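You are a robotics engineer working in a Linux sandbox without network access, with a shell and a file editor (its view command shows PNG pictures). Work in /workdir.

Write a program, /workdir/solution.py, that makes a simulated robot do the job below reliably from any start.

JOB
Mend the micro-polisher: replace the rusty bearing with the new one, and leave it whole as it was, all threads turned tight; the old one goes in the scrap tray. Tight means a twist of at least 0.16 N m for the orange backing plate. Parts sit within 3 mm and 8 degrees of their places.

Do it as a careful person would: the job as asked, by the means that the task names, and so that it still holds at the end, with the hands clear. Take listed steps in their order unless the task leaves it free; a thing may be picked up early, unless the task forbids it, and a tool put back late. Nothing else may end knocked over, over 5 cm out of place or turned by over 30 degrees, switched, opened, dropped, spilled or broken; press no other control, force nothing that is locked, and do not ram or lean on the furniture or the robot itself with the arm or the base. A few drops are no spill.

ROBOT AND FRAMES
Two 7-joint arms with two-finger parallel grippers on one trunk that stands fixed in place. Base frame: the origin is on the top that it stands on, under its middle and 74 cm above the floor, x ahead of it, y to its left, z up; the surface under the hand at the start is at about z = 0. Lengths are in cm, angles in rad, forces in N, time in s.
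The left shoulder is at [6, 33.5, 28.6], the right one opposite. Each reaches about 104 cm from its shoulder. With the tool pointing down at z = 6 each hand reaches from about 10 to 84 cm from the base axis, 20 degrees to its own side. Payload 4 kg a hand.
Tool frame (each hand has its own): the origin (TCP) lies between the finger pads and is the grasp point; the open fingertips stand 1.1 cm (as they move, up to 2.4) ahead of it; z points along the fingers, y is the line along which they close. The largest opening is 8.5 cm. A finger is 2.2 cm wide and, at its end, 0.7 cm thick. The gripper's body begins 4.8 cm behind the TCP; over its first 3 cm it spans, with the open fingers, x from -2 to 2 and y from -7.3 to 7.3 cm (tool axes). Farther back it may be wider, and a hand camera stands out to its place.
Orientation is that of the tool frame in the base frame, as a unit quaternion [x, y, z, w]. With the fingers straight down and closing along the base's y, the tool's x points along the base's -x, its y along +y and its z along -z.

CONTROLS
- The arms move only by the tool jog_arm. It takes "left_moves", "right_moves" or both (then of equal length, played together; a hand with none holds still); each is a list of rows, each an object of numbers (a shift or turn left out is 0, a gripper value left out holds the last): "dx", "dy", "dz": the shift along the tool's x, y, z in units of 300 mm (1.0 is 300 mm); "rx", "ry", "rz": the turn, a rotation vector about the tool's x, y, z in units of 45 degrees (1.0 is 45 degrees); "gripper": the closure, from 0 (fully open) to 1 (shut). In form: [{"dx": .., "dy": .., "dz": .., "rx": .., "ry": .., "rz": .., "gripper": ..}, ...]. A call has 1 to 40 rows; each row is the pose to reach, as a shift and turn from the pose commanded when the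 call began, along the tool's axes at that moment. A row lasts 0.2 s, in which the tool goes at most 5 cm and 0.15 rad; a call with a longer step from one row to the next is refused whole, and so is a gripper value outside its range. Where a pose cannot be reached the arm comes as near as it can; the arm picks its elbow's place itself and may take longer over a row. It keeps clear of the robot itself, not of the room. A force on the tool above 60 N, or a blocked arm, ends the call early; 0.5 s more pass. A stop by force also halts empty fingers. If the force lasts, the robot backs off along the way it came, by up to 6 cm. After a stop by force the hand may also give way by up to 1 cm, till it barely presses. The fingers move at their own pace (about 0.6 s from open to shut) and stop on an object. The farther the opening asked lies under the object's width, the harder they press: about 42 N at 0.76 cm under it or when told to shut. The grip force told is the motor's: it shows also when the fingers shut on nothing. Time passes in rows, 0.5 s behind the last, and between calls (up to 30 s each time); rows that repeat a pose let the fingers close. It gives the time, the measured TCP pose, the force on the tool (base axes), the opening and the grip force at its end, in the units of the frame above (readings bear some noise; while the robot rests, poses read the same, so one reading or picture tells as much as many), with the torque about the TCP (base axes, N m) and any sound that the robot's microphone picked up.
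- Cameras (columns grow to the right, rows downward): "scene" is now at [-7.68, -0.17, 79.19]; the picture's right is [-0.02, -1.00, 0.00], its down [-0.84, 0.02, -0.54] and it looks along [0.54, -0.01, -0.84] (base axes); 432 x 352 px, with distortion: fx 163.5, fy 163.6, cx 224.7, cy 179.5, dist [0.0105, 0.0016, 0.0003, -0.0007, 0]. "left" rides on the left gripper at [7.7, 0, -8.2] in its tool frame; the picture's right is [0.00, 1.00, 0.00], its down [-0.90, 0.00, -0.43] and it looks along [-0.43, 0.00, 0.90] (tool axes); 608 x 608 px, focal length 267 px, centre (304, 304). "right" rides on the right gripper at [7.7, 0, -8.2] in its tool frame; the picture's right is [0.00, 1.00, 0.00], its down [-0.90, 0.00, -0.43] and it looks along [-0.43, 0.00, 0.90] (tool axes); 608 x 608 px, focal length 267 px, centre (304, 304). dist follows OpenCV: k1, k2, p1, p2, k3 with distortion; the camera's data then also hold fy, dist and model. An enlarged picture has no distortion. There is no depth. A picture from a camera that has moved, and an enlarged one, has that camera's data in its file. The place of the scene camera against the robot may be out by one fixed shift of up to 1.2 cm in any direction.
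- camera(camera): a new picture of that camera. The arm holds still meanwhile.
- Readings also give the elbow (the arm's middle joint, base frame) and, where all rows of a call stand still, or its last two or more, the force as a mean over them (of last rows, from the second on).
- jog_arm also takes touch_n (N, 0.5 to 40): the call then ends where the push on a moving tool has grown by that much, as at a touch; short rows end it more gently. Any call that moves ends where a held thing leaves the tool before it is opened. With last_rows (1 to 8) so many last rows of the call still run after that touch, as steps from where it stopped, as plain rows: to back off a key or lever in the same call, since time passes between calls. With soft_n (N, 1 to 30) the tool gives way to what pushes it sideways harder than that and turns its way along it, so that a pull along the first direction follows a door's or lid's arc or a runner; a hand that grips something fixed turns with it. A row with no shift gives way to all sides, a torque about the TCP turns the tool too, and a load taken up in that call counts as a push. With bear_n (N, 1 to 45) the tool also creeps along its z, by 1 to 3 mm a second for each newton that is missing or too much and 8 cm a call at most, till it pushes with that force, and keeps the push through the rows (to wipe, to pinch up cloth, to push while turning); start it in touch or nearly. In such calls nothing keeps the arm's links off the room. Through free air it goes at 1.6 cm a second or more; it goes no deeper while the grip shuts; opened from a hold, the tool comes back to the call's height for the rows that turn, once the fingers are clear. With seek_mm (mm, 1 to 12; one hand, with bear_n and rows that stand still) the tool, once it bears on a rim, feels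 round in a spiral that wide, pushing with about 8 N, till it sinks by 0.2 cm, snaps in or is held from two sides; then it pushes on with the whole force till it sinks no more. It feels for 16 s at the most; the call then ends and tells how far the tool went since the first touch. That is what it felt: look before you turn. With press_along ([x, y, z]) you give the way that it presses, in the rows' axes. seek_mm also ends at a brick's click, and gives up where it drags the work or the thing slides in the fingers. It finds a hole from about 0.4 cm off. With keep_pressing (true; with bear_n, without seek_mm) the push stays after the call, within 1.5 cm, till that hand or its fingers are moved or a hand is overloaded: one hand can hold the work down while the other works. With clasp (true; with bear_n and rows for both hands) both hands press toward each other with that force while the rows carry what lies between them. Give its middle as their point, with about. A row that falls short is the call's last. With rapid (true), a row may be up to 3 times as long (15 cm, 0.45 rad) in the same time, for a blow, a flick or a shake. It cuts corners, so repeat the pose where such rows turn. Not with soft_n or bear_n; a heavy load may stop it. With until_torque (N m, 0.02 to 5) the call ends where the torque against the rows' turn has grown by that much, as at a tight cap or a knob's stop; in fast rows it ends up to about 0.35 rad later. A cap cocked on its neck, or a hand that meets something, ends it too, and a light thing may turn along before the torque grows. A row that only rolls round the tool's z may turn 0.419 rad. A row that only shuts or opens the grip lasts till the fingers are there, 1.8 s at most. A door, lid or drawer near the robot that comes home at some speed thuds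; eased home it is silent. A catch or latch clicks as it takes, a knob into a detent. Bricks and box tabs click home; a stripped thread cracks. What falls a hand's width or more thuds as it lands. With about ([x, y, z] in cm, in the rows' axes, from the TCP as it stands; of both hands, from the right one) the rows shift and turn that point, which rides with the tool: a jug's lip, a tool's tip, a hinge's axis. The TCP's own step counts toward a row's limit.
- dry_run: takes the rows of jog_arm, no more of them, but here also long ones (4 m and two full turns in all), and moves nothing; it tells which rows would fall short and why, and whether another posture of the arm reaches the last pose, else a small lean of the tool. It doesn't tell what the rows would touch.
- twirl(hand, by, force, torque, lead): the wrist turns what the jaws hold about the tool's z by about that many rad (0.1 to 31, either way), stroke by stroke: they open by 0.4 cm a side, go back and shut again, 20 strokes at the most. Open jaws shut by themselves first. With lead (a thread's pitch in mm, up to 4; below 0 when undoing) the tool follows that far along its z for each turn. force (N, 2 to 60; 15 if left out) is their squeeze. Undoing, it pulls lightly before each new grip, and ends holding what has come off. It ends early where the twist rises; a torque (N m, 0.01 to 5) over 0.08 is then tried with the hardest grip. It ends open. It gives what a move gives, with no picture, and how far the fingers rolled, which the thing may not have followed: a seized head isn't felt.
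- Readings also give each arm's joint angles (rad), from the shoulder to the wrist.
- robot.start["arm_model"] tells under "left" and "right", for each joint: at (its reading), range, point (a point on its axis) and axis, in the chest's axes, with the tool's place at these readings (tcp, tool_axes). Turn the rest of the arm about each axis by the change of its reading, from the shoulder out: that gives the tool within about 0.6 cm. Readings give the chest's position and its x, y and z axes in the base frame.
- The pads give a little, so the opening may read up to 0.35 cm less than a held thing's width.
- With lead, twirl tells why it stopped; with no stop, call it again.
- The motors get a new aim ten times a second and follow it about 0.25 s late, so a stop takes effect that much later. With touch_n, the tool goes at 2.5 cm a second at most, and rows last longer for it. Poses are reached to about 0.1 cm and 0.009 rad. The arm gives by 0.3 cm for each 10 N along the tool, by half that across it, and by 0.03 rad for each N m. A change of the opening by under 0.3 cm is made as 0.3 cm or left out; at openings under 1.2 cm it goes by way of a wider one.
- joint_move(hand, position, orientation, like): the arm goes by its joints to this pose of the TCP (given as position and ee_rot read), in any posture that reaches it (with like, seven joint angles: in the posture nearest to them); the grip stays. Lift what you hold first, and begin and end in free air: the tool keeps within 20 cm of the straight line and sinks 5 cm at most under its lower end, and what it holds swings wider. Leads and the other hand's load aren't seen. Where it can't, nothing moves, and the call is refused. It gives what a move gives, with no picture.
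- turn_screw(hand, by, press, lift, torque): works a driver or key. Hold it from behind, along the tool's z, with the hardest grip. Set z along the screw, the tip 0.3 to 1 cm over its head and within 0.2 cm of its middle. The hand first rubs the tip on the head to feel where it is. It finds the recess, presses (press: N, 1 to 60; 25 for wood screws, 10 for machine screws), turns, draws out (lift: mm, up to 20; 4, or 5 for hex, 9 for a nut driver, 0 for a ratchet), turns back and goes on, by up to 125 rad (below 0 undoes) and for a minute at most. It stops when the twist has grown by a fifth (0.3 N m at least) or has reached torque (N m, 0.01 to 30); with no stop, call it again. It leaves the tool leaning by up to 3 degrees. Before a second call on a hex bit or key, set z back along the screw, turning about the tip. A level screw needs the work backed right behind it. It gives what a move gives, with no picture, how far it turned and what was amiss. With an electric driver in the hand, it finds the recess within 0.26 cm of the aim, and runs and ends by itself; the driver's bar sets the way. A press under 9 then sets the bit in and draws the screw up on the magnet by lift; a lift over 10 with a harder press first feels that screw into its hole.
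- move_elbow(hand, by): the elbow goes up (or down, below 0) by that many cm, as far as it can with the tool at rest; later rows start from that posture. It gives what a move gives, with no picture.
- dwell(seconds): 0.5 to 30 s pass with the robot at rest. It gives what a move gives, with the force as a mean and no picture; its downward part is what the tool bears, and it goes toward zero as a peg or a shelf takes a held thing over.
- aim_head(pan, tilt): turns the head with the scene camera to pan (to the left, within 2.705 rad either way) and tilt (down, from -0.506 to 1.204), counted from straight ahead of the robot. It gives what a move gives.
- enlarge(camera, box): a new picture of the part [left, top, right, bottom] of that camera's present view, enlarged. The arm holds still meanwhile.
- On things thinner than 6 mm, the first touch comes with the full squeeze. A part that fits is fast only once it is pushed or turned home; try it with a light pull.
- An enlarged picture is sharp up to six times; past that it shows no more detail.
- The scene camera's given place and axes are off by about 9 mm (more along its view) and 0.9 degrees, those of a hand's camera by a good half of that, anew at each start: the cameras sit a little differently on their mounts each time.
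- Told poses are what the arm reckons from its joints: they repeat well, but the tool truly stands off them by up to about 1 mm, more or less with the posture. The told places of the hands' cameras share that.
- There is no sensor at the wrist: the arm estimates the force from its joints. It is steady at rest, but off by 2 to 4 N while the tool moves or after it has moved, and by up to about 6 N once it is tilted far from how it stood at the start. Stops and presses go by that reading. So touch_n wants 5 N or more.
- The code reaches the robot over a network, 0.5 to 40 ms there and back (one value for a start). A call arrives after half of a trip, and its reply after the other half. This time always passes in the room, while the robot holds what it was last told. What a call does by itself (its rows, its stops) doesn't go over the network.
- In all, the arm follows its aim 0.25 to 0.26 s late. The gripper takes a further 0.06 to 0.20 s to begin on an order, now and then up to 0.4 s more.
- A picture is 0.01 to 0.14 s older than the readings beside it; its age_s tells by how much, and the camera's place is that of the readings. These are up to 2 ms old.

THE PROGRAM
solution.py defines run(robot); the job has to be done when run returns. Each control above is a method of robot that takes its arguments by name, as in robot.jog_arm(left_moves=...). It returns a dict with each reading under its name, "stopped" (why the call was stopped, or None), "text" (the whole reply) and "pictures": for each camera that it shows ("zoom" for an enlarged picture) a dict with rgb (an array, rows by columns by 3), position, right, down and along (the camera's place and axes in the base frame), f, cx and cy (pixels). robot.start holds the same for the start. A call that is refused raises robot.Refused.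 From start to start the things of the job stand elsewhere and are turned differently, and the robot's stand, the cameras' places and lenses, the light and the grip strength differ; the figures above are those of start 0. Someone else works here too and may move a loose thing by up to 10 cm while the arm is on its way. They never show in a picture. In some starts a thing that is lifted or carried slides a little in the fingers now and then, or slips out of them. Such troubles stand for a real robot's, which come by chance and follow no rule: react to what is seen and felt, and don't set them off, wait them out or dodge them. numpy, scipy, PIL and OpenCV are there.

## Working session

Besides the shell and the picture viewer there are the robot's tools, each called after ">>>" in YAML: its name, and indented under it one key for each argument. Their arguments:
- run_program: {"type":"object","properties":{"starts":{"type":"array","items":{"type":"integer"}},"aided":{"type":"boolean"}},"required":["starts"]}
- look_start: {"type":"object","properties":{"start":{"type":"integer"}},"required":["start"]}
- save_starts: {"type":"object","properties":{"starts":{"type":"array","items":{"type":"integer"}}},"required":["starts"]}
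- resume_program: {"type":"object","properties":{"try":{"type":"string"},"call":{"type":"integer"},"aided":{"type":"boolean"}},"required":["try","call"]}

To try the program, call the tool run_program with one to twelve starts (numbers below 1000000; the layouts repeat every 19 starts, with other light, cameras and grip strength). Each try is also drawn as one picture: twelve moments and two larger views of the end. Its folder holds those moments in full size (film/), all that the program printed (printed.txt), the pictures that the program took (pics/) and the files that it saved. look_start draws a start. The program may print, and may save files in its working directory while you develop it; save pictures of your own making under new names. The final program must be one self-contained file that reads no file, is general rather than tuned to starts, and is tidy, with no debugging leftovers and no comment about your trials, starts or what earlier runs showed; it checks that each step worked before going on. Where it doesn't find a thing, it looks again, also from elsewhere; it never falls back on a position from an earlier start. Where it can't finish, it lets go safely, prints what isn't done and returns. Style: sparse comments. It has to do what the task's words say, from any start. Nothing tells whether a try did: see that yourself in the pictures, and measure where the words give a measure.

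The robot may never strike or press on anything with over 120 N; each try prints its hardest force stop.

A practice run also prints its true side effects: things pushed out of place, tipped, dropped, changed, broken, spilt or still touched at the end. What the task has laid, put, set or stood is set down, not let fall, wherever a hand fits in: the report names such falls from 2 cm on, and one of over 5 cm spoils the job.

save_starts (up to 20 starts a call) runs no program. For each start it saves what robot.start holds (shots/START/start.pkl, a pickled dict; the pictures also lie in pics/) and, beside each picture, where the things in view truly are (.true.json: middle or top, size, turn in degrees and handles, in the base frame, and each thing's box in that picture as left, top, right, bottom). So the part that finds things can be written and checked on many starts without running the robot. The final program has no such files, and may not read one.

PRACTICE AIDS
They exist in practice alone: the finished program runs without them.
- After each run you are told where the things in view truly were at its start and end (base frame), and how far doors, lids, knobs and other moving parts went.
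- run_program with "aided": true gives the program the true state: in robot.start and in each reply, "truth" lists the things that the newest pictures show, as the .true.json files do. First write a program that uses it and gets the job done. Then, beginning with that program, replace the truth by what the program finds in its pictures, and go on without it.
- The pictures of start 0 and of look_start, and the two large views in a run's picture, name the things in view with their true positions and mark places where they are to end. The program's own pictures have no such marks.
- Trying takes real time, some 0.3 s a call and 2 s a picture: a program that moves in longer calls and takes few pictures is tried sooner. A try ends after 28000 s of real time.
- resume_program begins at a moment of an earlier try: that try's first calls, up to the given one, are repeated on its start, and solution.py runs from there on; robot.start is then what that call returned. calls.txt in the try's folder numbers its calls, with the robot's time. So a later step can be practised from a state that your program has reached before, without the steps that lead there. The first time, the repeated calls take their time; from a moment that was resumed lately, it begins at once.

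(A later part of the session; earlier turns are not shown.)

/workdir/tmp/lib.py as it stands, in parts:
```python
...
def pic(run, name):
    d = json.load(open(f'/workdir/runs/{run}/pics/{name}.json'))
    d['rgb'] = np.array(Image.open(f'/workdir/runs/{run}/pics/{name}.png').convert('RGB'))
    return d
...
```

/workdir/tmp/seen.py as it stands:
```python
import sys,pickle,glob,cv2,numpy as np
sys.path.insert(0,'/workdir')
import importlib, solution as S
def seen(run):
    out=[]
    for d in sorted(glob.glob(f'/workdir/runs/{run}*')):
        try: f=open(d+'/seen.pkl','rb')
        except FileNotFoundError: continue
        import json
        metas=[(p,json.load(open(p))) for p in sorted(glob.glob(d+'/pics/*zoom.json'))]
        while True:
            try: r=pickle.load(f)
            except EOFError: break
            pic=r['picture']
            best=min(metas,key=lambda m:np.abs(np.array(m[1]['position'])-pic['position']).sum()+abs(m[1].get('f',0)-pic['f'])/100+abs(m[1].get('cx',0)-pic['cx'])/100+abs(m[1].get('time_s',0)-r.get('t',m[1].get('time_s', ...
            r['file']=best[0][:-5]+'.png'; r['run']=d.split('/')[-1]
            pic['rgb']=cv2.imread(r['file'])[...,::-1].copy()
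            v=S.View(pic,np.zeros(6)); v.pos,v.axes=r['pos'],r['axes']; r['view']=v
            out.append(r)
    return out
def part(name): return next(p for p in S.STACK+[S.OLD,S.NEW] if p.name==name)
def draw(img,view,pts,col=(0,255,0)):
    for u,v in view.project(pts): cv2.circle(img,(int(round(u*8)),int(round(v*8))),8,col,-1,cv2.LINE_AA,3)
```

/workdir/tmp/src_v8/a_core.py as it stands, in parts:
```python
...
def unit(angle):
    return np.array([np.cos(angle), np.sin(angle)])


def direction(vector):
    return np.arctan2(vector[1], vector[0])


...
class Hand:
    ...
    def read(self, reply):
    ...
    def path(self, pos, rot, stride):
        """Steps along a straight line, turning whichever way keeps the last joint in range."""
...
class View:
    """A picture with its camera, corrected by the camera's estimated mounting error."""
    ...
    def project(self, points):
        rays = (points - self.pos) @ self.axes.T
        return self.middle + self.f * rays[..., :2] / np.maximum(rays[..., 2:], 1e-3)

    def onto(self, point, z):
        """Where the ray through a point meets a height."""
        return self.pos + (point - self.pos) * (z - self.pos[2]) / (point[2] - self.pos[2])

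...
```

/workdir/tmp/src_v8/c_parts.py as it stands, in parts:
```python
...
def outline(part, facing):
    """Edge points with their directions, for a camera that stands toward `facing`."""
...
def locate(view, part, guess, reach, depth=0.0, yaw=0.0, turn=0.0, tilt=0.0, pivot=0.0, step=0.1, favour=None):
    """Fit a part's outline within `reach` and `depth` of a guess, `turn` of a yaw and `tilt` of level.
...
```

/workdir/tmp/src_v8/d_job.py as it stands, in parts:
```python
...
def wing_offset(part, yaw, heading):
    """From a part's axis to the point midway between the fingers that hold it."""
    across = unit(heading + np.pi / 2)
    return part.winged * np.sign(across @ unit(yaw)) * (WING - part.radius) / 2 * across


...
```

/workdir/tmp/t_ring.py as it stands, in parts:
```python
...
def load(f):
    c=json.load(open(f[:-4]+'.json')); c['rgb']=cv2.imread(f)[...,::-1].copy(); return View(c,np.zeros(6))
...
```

```bash
cd /workdir; cat runs/033_start53/log.txt; ls runs/033_start53/pics; python - <<'E'
exec(open('/workdir/tmp/lib.py').read())
err=np.load('tmp/cal53.npy')[:6]
from PIL import ImageDraw
v=View(pic('030_start53','433_zoom'),err)
im=Image.fromarray(v.rgb).resize((1216,1216),Image.LANCZOS); d=ImageDraw.Draw(im)
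for pos,col in (([42.18,-6.37,18.66],'red'),([41.97,-6.49,18.38],'lime')):
    e=outline(SEAL,direction(v.pos-np.array(pos)))[:,:3]+pos
    for u,w in (v.project(e)+0.5)*2: d.ellipse([u-2,w-2,u+2,w+2],fill=col)
im.crop((200,250,1000,1050)).save('tmp/v.png')
E
for r in runs/02[6-9]*; do grep -E "^# (held|offset)" $r/log.txt | paste - - | sed 's/true None//' | cut -c1-160; done | sort -k4,5 | awk '{$1="";$2="";$3="";print}'
```

```text
start t632.9 [43.94 -5.36 15.26] F[-0.1 -2.  -0.9] T-0.10 op 3.28/46 
   micro-polisher [36.3, 1.1, 5.8] yaw -42.0 tilt 0
   bearing cover [43.6, -5.5, 6.8] yaw -44.0 tilt 0
   blue dust seal [43.9, -5.3, 13.6] yaw -42.0 tilt 0
   polisher leaflet [48.4, 30.4, 13.3] yaw 4.0 tilt 0
437_right.json
437_right.png
438_zoom.json
438_zoom.png
439_scene.json
439_scene.png
440_zoom.json
440_zoom.png
   backing plate [48.89 -8.95 19.27] yaw -9.0 tilt 0.0 sc 0.64 # offset [-0.01 -0.07 -0.06]
   backing plate [ 46.17 -14.93 19.56] yaw -61.3 tilt 0.8 sc 0.66 # offset [ 0.15 -0.08 -0.23]
   backing plate [25.2 6.89 19.13] yaw -112.0 tilt 0.8 sc 0.65 # offset [ 0.01 -0. 0.09]
   backing plate [ 34.33 -10.51 19.2 ] yaw -41.8 tilt 0.8 sc 0.63 # offset [-0.02 0.06 0.1 ]
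   backing plate [ 37.45 -12.73 19.38] yaw -34.2 tilt 0.0 sc 0.67 # offset [ 0.01 0.01 -0. ]
   backing plate [41.81 -0.89 19.3 ] yaw 11.3 tilt 1.0 sc 0.64 # offset [-0.03 0.07 -0.04]
   backing plate [39.21 -1.21 19.29] yaw -128.2 tilt 0.8 sc 0.61 # offset [-0.01 0.02 -0. ]
   backing plate [27.57 10.19 19.18] yaw -65.8 tilt 0.0 sc 0.71 # offset [0.11 0.01 0.1 ]
   backing plate [ 39.94 -18.55 19.4 ] yaw -33.8 tilt 0.0 sc 0.61 # offset [ 0. -0.03 -0.01]
   backing plate [45.24 2.92 19.29] yaw 18.3 tilt 0.8 sc 0.64 # offset [0.04 0.08 0.04]
   backing plate [31.76 6.15 19.38] yaw 142.1 tilt 1.0 sc 0.63 # offset [ 0.02 0.1 -0.09]
   backing plate [45.14 6.21 19.19] yaw 36.8 tilt 0.8 sc 0.66 # offset [-0.01 0.06 0.05]
   bearing cover [ 45.07 -14.08 19.09] yaw -61.3 tilt 0.0 sc 0.57 # offset [-0.2 -0.13 -0.23]
   bearing cover [47.9 -8.84 18.86] yaw -9.0 tilt -0.8 sc 0.65 # offset [ 0. -0.03 0.01]
   bearing cover [32.24 -8.18 18.92] yaw -41.8 tilt -1.0 sc 0.61 # offset [0.05 0.01 0.01]
   bearing cover [37.36 1.14 18.82] yaw -128.9 tilt -0.8 sc 0.48 # offset [ 0.1 -0.02 0. ]
   bearing cover [24.1 8.82 18.87] yaw -112.0 tilt -0.8 sc 0.63 # offset [ 0.12 -0.05 0.01]
   bearing cover [ 35.97 -12.28 18.73] yaw -34.2 tilt -0.8 sc 0.63 # offset [0.11 0.06 0.09]
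   bearing cover [ 38.61 -17.6 18.88] yaw -33.8 tilt -0.8 sc 0.59 # offset [0.05 0.03 0. ]
   bearing cover [42.26 0.78 18.81] yaw 11.3 tilt 1.0 sc 0.66 # offset [-0.01 0.02 0.09]
   bearing cover [37.6 1.1 18.77] yaw -128.2 tilt -0.8 sc 0.47 # offset [0.03 0.08 0.1 ]
   bearing cover [45.42 4.66 18.83] yaw 18.3 tilt 1.0 sc 0.65 # offset [0.01 0. 0.06]
   bearing cover [34.11 7.86 18.91] yaw 142.1 tilt -0.8 sc 0.62 # offset [-0.06 -0.03 0. ]
   bearing cover [25.17 10.78 18.84] yaw -65.8 tilt -0.8 sc 0.61 # offset [ 0.04 0.03 -0.05]
   bearing cover [45.2 8.09 18.9 ] yaw 36.8 tilt -0.8 sc 0.64 # offset [ 0.04 -0.08 0.01]
   counterweight [ 44.97 -14.27 18.72] yaw -62.4 tilt 0.8 sc 0.63 # offset [-0.02 -0.07 -0.06]
   counterweight [ 38.64 -17.71 18.6 ] yaw -33.8 tilt -1.0 sc 0.55 # offset [-0.02 0.02 -0.01]
   counterweight [ 36.08 -12.17 18.42] yaw -34.2 tilt 0.8 sc 0.58 # offset [0.06 0.03 0.17]
   counterweight [24.12 8.84 18.44] yaw -112.7 tilt -0.8 sc 0.68 # offset [ 0.12 -0. 0.18]
   counterweight [25.12 10.7 18.33] yaw -65.8 tilt 0.0 sc 0.60 # offset [0.18 0.07 0.17]
   counterweight [32.2 -8.43 18.32] yaw -41.0 tilt -0.8 sc 0.56 # offset [0.16 0.18 0.23]
   counterweight [34.14 7.95 18.51] yaw 141.9 tilt 0.8 sc 0.59 # offset [-0.11 -0.07 0.07]
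   counterweight [35.88 2.41 18.32] yaw -128.9 tilt 0.0 sc 0.54 # offset [ 0.14 -0.07 0.24]
   counterweight [37.37 1.15 18.38] yaw -128.7 tilt 0.0 sc 0.54 # offset [ 0.16 -0.05 0.1 ]
   counterweight [42.27 0.92 18.61] yaw 11.9 tilt -0.6 sc 0.60 # offset [-0.04 -0.01 0. ]
   counterweight [44.96 7.74 18.43] yaw 36.9 tilt 1.2 sc 0.65 # offset [ 0.09 -0.1 0.15]
   counterweight [45.48 4.8 18.53] yaw 18.9 tilt 1.2 sc 0.60 # offset [ 0.08 -0.1 0.19]
   counterweight [47.85 -8.94 18.45] yaw -7.7 tilt 1.2 sc 0.64 # offset [0.05 0.11 0.17]
   dust seal [ 44.9 -14.22 18.66] yaw -61.3 tilt -1.8 sc 0.60 # offset [-0.12 -0.12 -0.21]
   dust seal [47.75 -8.97 18.2 ] yaw -9.0 tilt -1.0 sc 0.59 # offset [0.14 0.15 0.14]
   dust seal [32.24 -8.43 18.09] yaw -41.8 tilt -1.0 sc 0.58 # offset [0.14 0.16 0.25]
   dust seal [24.15 8.9 18.23] yaw -112.0 tilt -1.8 sc 0.54 # offset [ 0.09 -0.06 0.17]
   dust seal [37.39 1. 18.35] yaw -128.9 tilt 1.0 sc 0.51 # offset [ 0.07 -0. 0.03]
   dust seal [ 36.05 -12.14 18.31] yaw -34.2 tilt -1.8 sc 0.62 # offset [ 0.06 -0.04 0.07]
   dust seal [ 38.63 -17.49 18.38] yaw -33.8 tilt -1.8 sc 0.58 # offset [0.03 0. 0.08]
   dust seal [42.26 0.8 18.26] yaw 11.3 tilt 1.8 sc 0.60 # offset [-0.03 0.02 0.22]
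   dust seal [37.6 1.09 18.46] yaw -128.2 tilt -1.8 sc 0.51 # offset [0.03 0.05 0.02]
   dust seal [45.44 4.67 18.22] yaw 18.3 tilt 1.6 sc 0.55 # offset [ 0.06 -0.03 0.16]
   dust seal [34.17 7.91 18.26] yaw 142.1 tilt -1.8 sc 0.54 # offset [-0.1 0.01 0.16]
   dust seal [25.21 10.85 18.26] yaw -65.8 tilt 0.8 sc 0.57 # offset [-0. 0.01 0.05]
   dust seal [45.21 8.02 18.37] yaw 36.8 tilt 0.8 sc 0.56 # offset [-0.05 -0.04 0.05]
   foam pad [ 46.56 -10.9 19.54] yaw -9.0 tilt 19.0 sc 0.26 # offset [0.13 0.33 0.18]
   foam pad [ 42.05 -15.89 17.74] yaw -61.3 tilt 22.5 sc 0.33 # offset [1.16 0.49 2.04]
   foam pad [21.61 9.95 18.02] yaw -112.0 tilt 28.4 sc 0.35 # offset [ 0.63 -0.31 1.73]
   foam pad [30.48 -9.67 18.73] yaw -41.8 tilt 18.2 sc 0.29 # offset [ 0.47 -0.14 1.06]
   foam pad [40.32 3.49 18.01] yaw 11.3 tilt 15.1 sc 0.32 # offset [ 0.56 -0.99 1.72]
   foam pad [ 34.22 -13.94 18.39] yaw -34.2 tilt 15.1 sc 0.31 # offset [0.35 0.25 1.28]
   foam pad [22.86 9.76 18.42] yaw -65.8 tilt 19.8 sc 0.32 # offset [0.43 0.14 1.33]
   foam pad [43.55 6.52 18.17] yaw 18.3 tilt 29.4 sc 0.32 # offset [ 0.48 -0.31 1.53]
   foam pad [ 42.8 -15.57 18.22] yaw -61.3 tilt 25.2 sc 0.31 # offset [0.5 0.31 1.51]
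   foam pad [35.28 3.38 17.96] yaw -128.2 tilt 14.1 sc 0.30 # offset [ 0.86 -0.8 1.79]
   foam pad [ 36.87 -17.84 19.36] yaw -33.8 tilt 22.1 sc 0.25 # offset [-0.05 -0.76 0.5 ]
   foam pad [35.86 10.13 18.09] yaw 142.1 tilt 26.6 sc 0.31 # offset [-0.36 -0.55 1.61]
   foam pad [43.53 9.61 18.39] yaw 36.8 tilt 31.5 sc 0.33 # offset [ 0.18 -0.25 1.39]
   foam pad [ 42.55 -15.8 18.18] yaw -61.3 tilt 16.9 sc 0.30 # offset [0.75 0.47 1.6 ]
   new bearing [47.85 -8.79 18.47] yaw -9.0 tilt 0.0 sc 0.65 # offset [-0.03 0.02 0. ]
   new bearing [ 45.1 -14.01 18.63] yaw -61.3 tilt 1.0 sc 0.56 # offset [-0.21 -0.19 -0.23]
   new bearing [32.4 -8.05 18.21] yaw -41.8 tilt 0.0 sc 0.58 # offset [ 0. -0.03 0.23]
   new bearing [37.54 1.13 18.49] yaw -128.9 tilt 0.8 sc 0.43 # offset [-0. 0.08 -0.06]
   new bearing [ 38.77 -17.5 18.44] yaw -33.8 tilt 0.0 sc 0.54 # offset [-0.04 -0.02 -0.01]
   new bearing [ 36.13 -12.12 18.45] yaw -34.2 tilt 0.8 sc 0.57 # offset [ 0.03 -0.02 0.01]
   new bearing [42.08 0.7 18.45] yaw 10.4 tilt 0.8 sc 0.61 # offset [0.07 0.06 0.02]
   new bearing [23.89 8.93 18.06] yaw -112.0 tilt 5.3 sc 0.57 # offset [ 0.29 -0.06 0.39]
   new bearing [42.32 0.68 18.33] yaw 11.3 tilt 0.8 sc 0.63 # offset [-0.02 0.05 0.07]
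   new bearing [37.55 1.18 18.43] yaw -128.2 tilt 1.8 sc 0.45 # offset [ 0.02 0.04 -0.04]
   new bearing [45.58 4.46 18.38] yaw 18.3 tilt 0.0 sc 0.60 # offset [-0.02 0.02 -0.05]
   new bearing [34.16 7.85 18.39] yaw 142.1 tilt 0.0 sc 0.61 # offset [-0.07 0.01 0.03]
   new bearing [25.45 10.95 18.44] yaw -65.8 tilt 0.8 sc 0.56 # offset [-0.02 0.01 -0.1 ]
   new bearing [45.36 7.92 18.42] yaw 36.8 tilt 0.0 sc 0.59 # offset [-0.08 -0.01 0.01]
   spacer [ 44.42 -14.27 17.44] yaw -61.3 tilt -10.7 sc 0.39 # offset [0.47 0.17 0.88]
   spacer [ 35.63 -12.54 17.3 ] yaw -34.2 tilt -11.5 sc 0.40 # offset [0.51 0.4 1.17]
   spacer [ 38.2 -17.86 17.73] yaw -33.8 tilt -7.8 sc 0.32 # offset [0.47 0.23 0.64]
   spacer [24.16 8.73 18.36] yaw -112.0 tilt -4.7 sc 0.37 # offset [-0.02 -0.01 -0.06]
   spacer [25.17 10.82 18.19] yaw -65.8 tilt -0.4 sc 0.41 # offset [ 0.11 -0. 0.15]
   spacer [32.06 -8.65 17.73] yaw -41.8 tilt -7.8 sc 0.39 # offset [0.32 0.38 0.73]
   spacer [34.62 8.3 17.11] yaw 142.1 tilt -10.9 sc 0.39 # offset [-0.48 -0.46 1.1 ]
   spacer [37.15 1.39 17.54] yaw -128.9 tilt -8.6 sc 0.38 # offset [ 0.39 -0.28 0.84]
   spacer [37.58 1.06 18.34] yaw -128.2 tilt -1.1 sc 0.37 # offset [-0. 0.06 -0.01]
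   spacer [42.16 0.85 18.25] yaw 11.3 tilt 0.5 sc 0.44 # offset [-0.02 -0. 0.09]
   spacer [45.36 7.93 18.28] yaw 36.8 tilt -3.9 sc 0.41 # offset [-0.07 -0.03 -0. ]
   spacer [45.46 4.75 18.46] yaw 18.3 tilt -3.9 sc 0.40 # offset [ 0.02 -0.01 -0. ]
   spacer [47.46 -9.51 17.35] yaw -9.0 tilt -10.7 sc 0.40 # offset [0.41 0.62 1.03]
```

View /workdir/tmp/v.png

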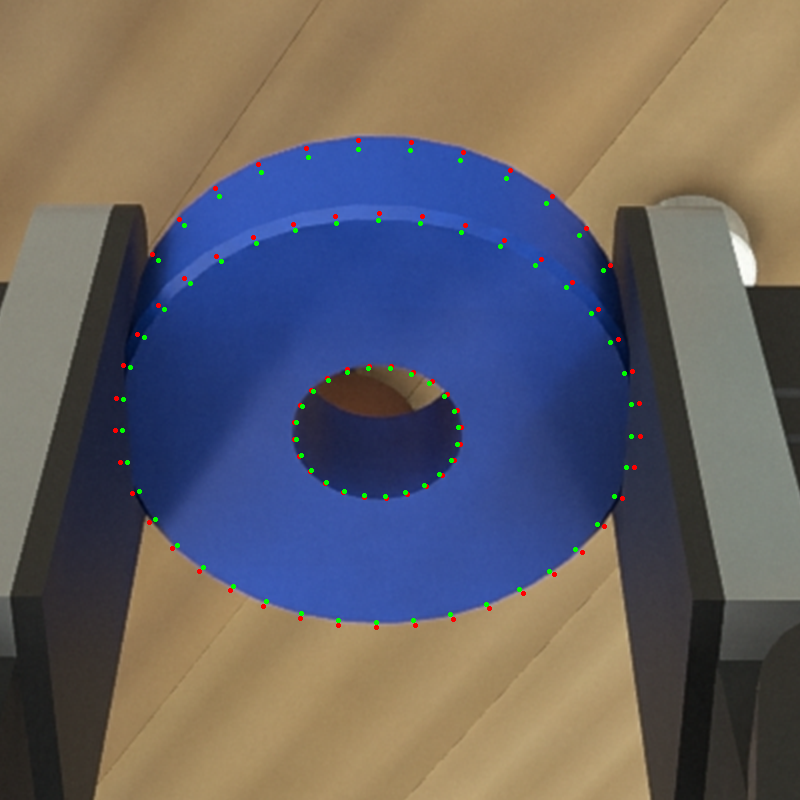

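```bash
cd /workdir; cat tmp/show.py | head -40; cat > tmp/t_held.py <<'E'
exec(open('/workdir/tmp/lib.py').read())
import sys, os
PARTS = {p.name: p for p in STACK + [OLD, NEW]}
def records(run):
    out = []
    with open(f'runs/{run}/seen.pkl', 'rb') as f:
        while True:
            try: out.append(pickle.load(f))
            except EOFError: return out
cases = []
for d in sorted(glob.glob('runs/02[6-9]*')):
    run = d.split('/')[1]
    if run == '026_start33': continue
    metas = {n: json.load(open(n)) for n in glob.glob(d + '/pics/*_zoom.json')}
    for r in records(run):
        if r['tag'] != 'held' or r['part'] == 'foam pad': continue
        n = min(metas, key=lambda n: np.linalg.norm(np.array(metas[n]['position']) - r['picture']['position']) + abs(metas[n]['f'] - r['picture']['f']) + abs(metas[n]['cy'] - r['picture']['cy']))
        p = pic(run, os.path.basename(n)[:-5]); v = View(p, np.zeros(6)); told = v.axes.copy(); tp = v.pos.copy()
        v.pos, v.axes = r['pos'], r['axes']
        mount = np.array([[0, 1, 0], [-0.9037, 0, -0.4281], [-0.4281, 0, 0.9037]])
        rot = Rot.align_vectors(told, mount)[0]
        pos = tp - rot.apply([7.7, 0, -8.2])
        cases.append(dict(run=run, view=v, pos=pos, rot=rot, part=r['part'], seen=r['seen']))
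err = np.load('tmp/cal53.npy')[:6]
for n, part in (('357', NEW), ('406', COVER), ('433', SEAL)):
    p = pic('030_start53', n + '_zoom'); v0 = View(p, np.zeros(6)); rot = Rot.align_vectors(v0.axes, mount)[0]
    cases.append(dict(run='030_start53', view=View(p, err), pos=v0.pos - rot.apply([7.7, 0, -8.2]), rot=rot, part=part.name, seen=(None, 0)))
pickle.dump([dict(c, view=c['view'].__dict__) for c in cases], open('tmp/held.pkl', 'wb'))
start = pickle.load(open('shots/53/start.pkl', 'rb'))
class Rb: pass
Rb.start = start
print(Hand(Rb, 'right').mount, Hand(Rb, 'left').mount)
E
python tmp/t_held.py; cat > tmp/t_held2.py <<'E'
exec(open('/workdir/tmp/lib.py').read())
PARTS = {p.name: p for p in STACK + [OLD, NEW]}
cases = pickle.load(open('tmp/held.pkl', 'rb'))
for c in sorted(cases, key=lambda c: c['part']):
    v = View.__new__(View); v.__dict__.update(c['view']); part = PARTS[c['part']]
    h = direction(c['rot'].apply([1, 0, 0])); yaw = c['seen'][1]
    top = c['pos'] - at(wing_offset(part, yaw, h), part.reach) + part.height * UP
    T = np.array([at(unit(h), 0), at(unit(h + np.pi / 2), 0), UP])
    a = locate(v, part, top, 0.8, yaw=yaw, turn=0.2)
    b = locate(v, part, top, 0.8, depth=0.6, yaw=yaw, turn=0.2)
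    d = locate(v, part, top, 0.8, depth=0.8, yaw=yaw, turn=0.2, tilt=0.25)
    print('%-14s %s level %s %.2f | free %s %.2f ray %5.2f| tilt %s %.2f %5.1f ray %5.2f' % (part.name, c['run'], (T @ (a.pos - top))[:2], a.score, T @ (b.pos - top), b.score, T[0] @ (v.onto(b.pos, top[2]) - top), T @ (d.pos - top), d.score, np.degrees(d.tilt), T[0] @ (v.onto(d.pos, top[2]) - top)))
E
python tmp/t_held2.py
```

```text
import sys; sys.path.insert(0,'tmp')
from seen import *
# show.py out.png cols size run:tag:part[:idx,idx] ...
ims=[]
for spec in sys.argv[4:]:
    run,tag,pn,*idx=spec.split(':')
    rs=[r for r in seen(run) if r['run']==run and r['tag']==tag and pn in r['part']]
    if idx: rs=[rs[int(i)] for i in idx[0].split(',')]
    for r in rs:
        v=r['view']; p=part(r['part']); img=v.rgb[...,::-1].copy(); pos=r['seen'][0]
        draw(img,v,pos+S.outline(p,S.direction(v.pos-pos))[:,:3])
        img=cv2.resize(img,(int(sys.argv[3]),)*2,interpolation=cv2.INTER_AREA)
        cv2.putText(img,'%s %s %d %.2f'%(run[4:],tag,r['call'],r['seen'][3]),(4,16),0,.5,(0,0,255),1); ims.append(img)
c=int(sys.argv[2])
while len(ims)%c: ims.append(ims[0]*0)
cv2.imwrite(sys.argv[1],np.vstack([np.hstack(ims[i:i+c]) for i in range(0,len(ims),c)]))
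(array([ 7.7 , -0.03, -8.13]), array([[ 0.  ,  1.  , -0.  ],
       [-0.9 ,  0.  , -0.43],
       [-0.43,  0.  ,  0.9 ]])) (array([ 7.75, -0.04, -8.1 ]), array([[ 0.  ,  1.  , -0.  ],
       [-0.9 , -0.  , -0.43],
       [-0.43,  0.  ,  0.9 ]]))
backing plate  026_start24 level [ 0.03 -0.01] 0.51 | free [ 0.11 -0.02  0.1 ] 0.64 ray  0.01| tilt [ 0.11 -0.02  0.1 ] 0.64   0.0 ray  0.01
backing plate  026_start29 level [0.07 0.02] 0.64 | free [0.07 0.02 0.  ] 0.64 ray  0.07| tilt [0.07 0.02 0.  ] 0.65   0.8 ray  0.07
backing plate  026_start37 level [0.06 0.02] 0.70 | free [0.06 0.02 0.  ] 0.70 ray  0.06| tilt [0.06 0.02 0.  ] 0.70   0.0 ray  0.06
backing plate  027_start47 level [-0.05  0.09] 0.33 | free [0.26 0.02 0.55] 0.62 ray -0.19| tilt [0.22 0.01 0.5 ] 0.63   0.8 ray -0.18
backing plate  027_start51 level [-0.09  0.01] 0.45 | free [-0.    0.    0.18] 0.59 ray -0.17| tilt [-0.04 -0.01  0.12] 0.62   1.0 ray -0.15
backing plate  028_start42 level [0.04 0.01] 0.56 | free [0.09 0.02 0.06] 0.61 ray  0.03| tilt [0.09 0.02 0.06] 0.61   0.0 ray  0.03
backing plate  028_start45 level [-0.03  0.01] 0.63 | free [0.01 0.   0.06] 0.67 ray -0.04| tilt [0.01 0.   0.06] 0.67   0.0 ray -0.04
backing plate  029_start46 level [-0.13  0.03] 0.56 | free [-0.06  0.02  0.1 ] 0.66 ray -0.14| tilt [-0.08  0.02  0.06] 0.67   0.8 ray -0.13
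backing plate  029_start50 level [-0.11 -0.01] 0.60 | free [-0.07 -0.01  0.06] 0.64 ray -0.12| tilt [-0.07 -0.01  0.06] 0.64   0.0 ray -0.12
backing plate  029_start59 level [-0.03 -0.03] 0.54 | free [ 0.01 -0.02  0.06] 0.61 ray -0.05| tilt [-0.03 -0.03  0.01] 0.61   0.8 ray -0.04
backing plate  029_start63 level [-0.02 -0.01] 0.48 | free [ 0.06 -0.01  0.17] 0.63 ray -0.08| tilt [ 0.03 -0.    0.12] 0.64   0.8 ray -0.07
bearing cover  026_start24 level [-0.02 -0.01] 0.63 | free [ 0.02 -0.01  0.05] 0.64 ray -0.02| tilt [ 0.02 -0.01  0.05] 0.64  -0.8 ray -0.02
bearing cover  026_start29 level [-0.16  0.02] 0.62 | free [-0.16  0.02  0.  ] 0.62 ray -0.16| tilt [-0.13  0.02  0.05] 0.64  -0.8 ray -0.17
bearing cover  026_start37 level [-0.01  0.03] 0.61 | free [-0.01  0.03  0.  ] 0.61 ray -0.01| tilt [0.02 0.03 0.05] 0.61  -0.8 ray -0.02
bearing cover  027_start47 level [-0.32  0.07] 0.28 | free [0.16 0.01 0.5 ] 0.60 ray -0.23| tilt [0.2  0.01 0.56] 0.61  -1.0 ray -0.24
bearing cover  027_start51 level [-0.12  0.  ] 0.59 | free [-0.09  0.    0.05] 0.60 ray -0.13| tilt [-0.05  0.    0.09] 0.62  -0.8 ray -0.13
bearing cover  028_start40 level [-0.07 -0.02] 0.48 | free [-0.07 -0.02  0.  ] 0.48 ray -0.07| tilt [ 0.03 -0.02  0.05] 0.48   1.0 ray -0.01
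bearing cover  028_start42 level [-0.07  0.02] 0.59 | free [-0.07  0.02  0.  ] 0.59 ray -0.07| tilt [-0.03  0.02  0.05] 0.59  -0.8 ray -0.08
bearing cover  028_start45 level [-0.07 -0.  ] 0.58 | free [-0.15  0.01 -0.1 ] 0.62 ray -0.07| tilt [-0.11  0.01 -0.06] 0.63  -0.8 ray -0.07
bearing cover  029_start46 level [-0.18  0.02] 0.63 | free [-0.14  0.02  0.05] 0.63 ray -0.18| tilt [-0.14  0.02  0.05] 0.64  -0.8 ray -0.18
bearing cover  029_start50 level [-0.05 -0.01] 0.63 | free [ 0.   -0.01  0.05] 0.63 ray -0.03| tilt [-0.02 -0.01  0.  ] 0.65   1.0 ray -0.02
bearing cover  029_start59 level [ 0.17 -0.02] 0.41 | free [ 0.03 -0.02 -0.1 ] 0.46 ray  0.12| tilt [ 0.08 -0.03 -0.06] 0.47  -0.8 ray  0.13
bearing cover  029_start63 level [-0.06 -0.01] 0.64 | free [-0.09 -0.01 -0.05] 0.64 ray -0.05| tilt [-0.02 -0.01  0.  ] 0.66   1.8 ray -0.02
bearing cover  030_start53 level [-0.07  0.01] 0.62 | free [-0.07  0.01  0.  ] 0.62 ray -0.07| tilt [-0.07  0.01  0.  ] 0.63  -0.8 ray -0.07
counterweight  026_start24 level [-0.02 -0.04] 0.63 | free [-0.02 -0.04  0.  ] 0.63 ray -0.02| tilt [-0.03 -0.04 -0.02] 0.64   1.1 ray -0.01
counterweight  026_start29 level [-0.02 -0.02] 0.59 | free [-0.11 -0.01 -0.12] 0.67 ray -0.01| tilt [-0.11 -0.01 -0.12] 0.68  -0.8 ray -0.01
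counterweight  026_start37 level [ 0.01 -0.  ] 0.52 | free [-0.11  0.02 -0.17] 0.60 ray  0.02| tilt [-0.11  0.02 -0.17] 0.60  -0.0 ray  0.02
counterweight  027_start47 level [-0.22  0.01] 0.44 | free [ 0.02 -0.    0.33] 0.56 ray -0.23| tilt [ 0.06 -0.01  0.38] 0.56  -0.8 ray -0.23
counterweight  027_start51 level [-0.12 -0.03] 0.59 | free [-0.12 -0.03  0.01] 0.59 ray -0.12| tilt [-0.11 -0.03  0.02] 0.59   0.6 ray -0.13
counterweight  028_start40 level [ 0.07 -0.05] 0.39 | free [-0.12 -0.01 -0.23] 0.54 ray  0.06| tilt [-0.12 -0.01 -0.23] 0.54   0.0 ray  0.06
counterweight  028_start42 level [-0.   -0.01] 0.54 | free [-0.06 -0.01 -0.06] 0.56 ray -0.01| tilt [-0.04 -0.01 -0.04] 0.56  -0.2 ray -0.01
counterweight  028_start45 level [ 0.02 -0.02] 0.54 | free [-0.07 -0.01 -0.12] 0.58 ray  0.03| tilt [-0.07 -0.01 -0.12] 0.58   0.8 ray  0.03
counterweight  029_start46 level [-0.1   0.04] 0.64 | free [-0.03  0.05  0.1 ] 0.64 ray -0.10| tilt [-0.11  0.04 -0.01] 0.65   1.0 ray -0.10
counterweight  029_start50 level [-0.06  0.02] 0.60 | free [-0.1   0.01 -0.05] 0.60 ray -0.06| tilt [-0.13  0.01 -0.09] 0.60   0.8 ray -0.06
counterweight  029_start59 level [-0.08 -0.04] 0.54 | free [-0.12 -0.05 -0.05] 0.54 ray -0.08| tilt [-0.08 -0.04  0.  ] 0.54  -0.8 ray -0.08
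counterweight  029_start63 level [-0.08  0.03] 0.57 | free [-0.01  0.04  0.1 ] 0.60 ray -0.09| tilt [0.02 0.04 0.15] 0.60  -0.8 ray -0.09
dust seal      026_start24 level [-0.05 -0.01] 0.58 | free [-0.02 -0.01  0.05] 0.58 ray -0.06| tilt [-0.17 -0.01 -0.09] 0.59  -1.0 ray -0.09
dust seal      026_start29 level [0.02 0.  ] 0.52 | free [ 0.02  0.   -0.01] 0.51 ray  0.03| tilt [-0.02 -0.   -0.01] 0.54  -2.0 ray -0.01
dust seal      026_start37 level [0.1  0.02] 0.56 | free [0.1  0.02 0.  ] 0.56 ray  0.10| tilt [ 0.07  0.02 -0.05] 0.57   0.8 ray  0.10
dust seal      027_start47 level [-0.18  0.01] 0.44 | free [0.02 0.01 0.27] 0.56 ray -0.18| tilt [0.1  0.   0.38] 0.58  -1.8 ray -0.18
dust seal      027_start51 level [ 0.01 -0.  ] 0.51 | free [-0.19  0.   -0.22] 0.53 ray -0.01| tilt [-0.07  0.   -0.07] 0.55  -1.8 ray -0.02
dust seal      028_start40 level [-0.03 -0.02] 0.49 | free [ 0.02 -0.02  0.06] 0.50 ray -0.03| tilt [-0.02 -0.01  0.08] 0.51  -2.1 ray -0.08
dust seal      028_start42 level [0.07 0.01] 0.55 | free [-0.08  0.01 -0.12] 0.55 ray  0.03| tilt [ 0.01  0.01 -0.02] 0.58  -1.8 ray  0.02
dust seal      028_start45 level [0.05 0.02] 0.60 | free [0.07 0.01 0.05] 0.60 ray  0.04| tilt [0.   0.02 0.  ] 0.62  -1.8 ray  0.00
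dust seal      029_start46 level [-0.09  0.02] 0.52 | free [-0.01  0.01  0.1 ] 0.56 ray -0.09| tilt [-0.04  0.01  0.05] 0.56   1.0 ray -0.08
dust seal      029_start50 level [-0.02 -0.01] 0.54 | free [ 0.02 -0.01  0.05] 0.55 ray -0.02| tilt [-0.1  -0.01 -0.11] 0.56   2.0 ray -0.01
dust seal      029_start59 level [ 0.04 -0.03] 0.46 | free [ 0.13 -0.03  0.08] 0.49 ray  0.06| tilt [ 0.05 -0.03  0.04] 0.51  -1.8 ray  0.02
dust seal      029_start63 level [ 0.05 -0.  ] 0.59 | free [ 0.05 -0.    0.  ] 0.59 ray  0.05| tilt [ 0.01 -0.   -0.05] 0.60   0.8 ray  0.04
dust seal      030_start53 level [-0.37  0.02] 0.44 | free [-0.26  0.02  0.13] 0.50 ray -0.38| tilt [-0.09  0.01  0.33] 0.54  -1.8 ray -0.38
new bearing    026_start24 level [-0.08  0.01] 0.61 | free [ 0.01 -0.01  0.1 ] 0.65 ray -0.08| tilt [ 0.01 -0.01  0.1 ] 0.65   0.0 ray -0.08
new bearing    026_start29 level [0.01 0.01] 0.55 | free [0.05 0.01 0.06] 0.56 ray  0.01| tilt [0.07 0.02 0.09] 0.58   1.0 ray -0.01
new bearing    026_start37 level [0.03 0.02] 0.54 | free [0.07 0.02 0.06] 0.56 ray  0.03| tilt [0.09 0.03 0.1 ] 0.56   0.8 ray  0.02
new bearing    027_start47 level [0.01 0.01] 0.53 | free [0.3  0.01 0.38] 0.58 ray  0.03| tilt [0.24 0.02 0.28] 0.58   0.8 ray  0.03
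new bearing    027_start51 level [-0.08  0.02] 0.58 | free [-0.03  0.01  0.06] 0.61 ray -0.08| tilt [-0.03  0.01  0.06] 0.61   0.0 ray -0.08
new bearing    028_start40 level [ 0.02 -0.02] 0.42 | free [ 0.09 -0.03  0.08] 0.43 ray  0.02| tilt [ 0.02 -0.01  0.04] 0.43  -2.7 ray -0.01
new bearing    028_start42 level [-0.    0.02] 0.51 | free [0.05 0.02 0.06] 0.54 ray -0.00| tilt [0.05 0.02 0.06] 0.54   0.0 ray -0.00
new bearing    028_start44 level [-0.01  0.01] 0.58 | free [ 0.06 -0.    0.1 ] 0.60 ray -0.03| tilt [ 0.02 -0.    0.06] 0.61   0.8 ray -0.02
new bearing    028_start45 level [-0.02  0.02] 0.53 | free [0.01 0.01 0.06] 0.56 ray -0.03| tilt [0.01 0.02 0.06] 0.57   1.0 ray -0.03
new bearing    029_start46 level [-0.08  0.02] 0.57 | free [0.01 0.02 0.15] 0.59 ray -0.10| tilt [0.01 0.02 0.15] 0.59   0.0 ray -0.10
new bearing    029_start50 level [-0.1   0.01] 0.58 | free [-0.02 -0.    0.1 ] 0.60 ray -0.10| tilt [-0.02 -0.    0.1 ] 0.60   0.0 ray -0.10
new bearing    029_start59 level [ 0.03 -0.02] 0.37 | free [ 0.12 -0.01  0.13] 0.41 ray  0.01| tilt [ 0.11 -0.01  0.13] 0.45   1.0 ray  0.00
new bearing    029_start63 level [-0.03  0.  ] 0.61 | free [-0.01  0.    0.05] 0.62 ray -0.04| tilt [-0.03  0.    0.  ] 0.63   1.0 ray -0.03
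new bearing    030_start53 level [ 0.02 -0.  ] 0.49 | free [0.08 0.01 0.08] 0.51 ray  0.01| tilt [0.08 0.01 0.08] 0.51   0.0 ray  0.01
spacer         026_start24 level [-0.05 -0.03] 0.37 | free [-0.03 -0.03  0.03] 0.37 ray -0.05| tilt [-0.72 -0.05 -0.98] 0.40 -10.7 ray  0.09
spacer         026_start29 level [-0.02  0.01] 0.34 | free [-0.53 -0.02 -0.58] 0.38 ray -0.06| tilt [0.01 0.02 0.1 ] 0.38  -4.7 ray -0.08
spacer         026_start37 level [0.05 0.02] 0.38 | free [-0.06  0.02 -0.15] 0.41 ray  0.05| tilt [-0.41  0.03 -0.71] 0.38  -7.8 ray  0.11
spacer         027_start47 level [-0.25  0.01] 0.35 | free [0.17 0.02 0.49] 0.38 ray -0.20| tilt [-0.25  0.01 -0.16] 0.39  -7.8 ray -0.13
spacer         027_start51 level [ 0.01 -0.  ] 0.35 | free [-0.44  0.01 -0.5 ] 0.39 ray -0.03| tilt [-0.42  0.01 -0.62] 0.38  -7.8 ray  0.09
spacer         028_start40 level [ 0.12 -0.03] 0.36 | free [ 0.06 -0.03 -0.09] 0.38 ray  0.13| tilt [ 0.05 -0.03 -0.09] 0.38  -0.3 ray  0.13
spacer         028_start42 level [-0.05  0.01] 0.31 | free [-0.58 -0.01 -0.57] 0.34 ray -0.07| tilt [-0.09  0.06 -0.02] 0.34  -3.3 ray -0.07
spacer         028_start45 level [0.01 0.02] 0.34 | free [-0.43  0.01 -0.54] 0.37 ray -0.03| tilt [-0.41  0.01 -0.65] 0.39  -7.6 ray  0.07
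spacer         029_start46 level [-0.02  0.03] 0.37 | free [-0.37  0.04 -0.4 ] 0.41 ray -0.07| tilt [0.04 0.03 0.15] 0.41  -4.7 ray -0.08
spacer         029_start50 level [-0.03 -0.01] 0.37 | free [-0.44 -0.02 -0.45] 0.40 ray -0.08| tilt [-0.52 -0.02 -0.56] 0.41   1.0 ray -0.08
spacer         029_start59 level [ 0.04 -0.03] 0.35 | free [ 0.08 -0.03  0.05] 0.36 ray  0.04| tilt [ 0.08 -0.03  0.06] 0.37  -0.3 ray  0.03
spacer         029_start63 level [-0.02  0.  ] 0.43 | free [ 0.01 -0.    0.05] 0.43 ray -0.02| tilt [ 0.01 -0.    0.05] 0.43   0.0 ray -0.02
```

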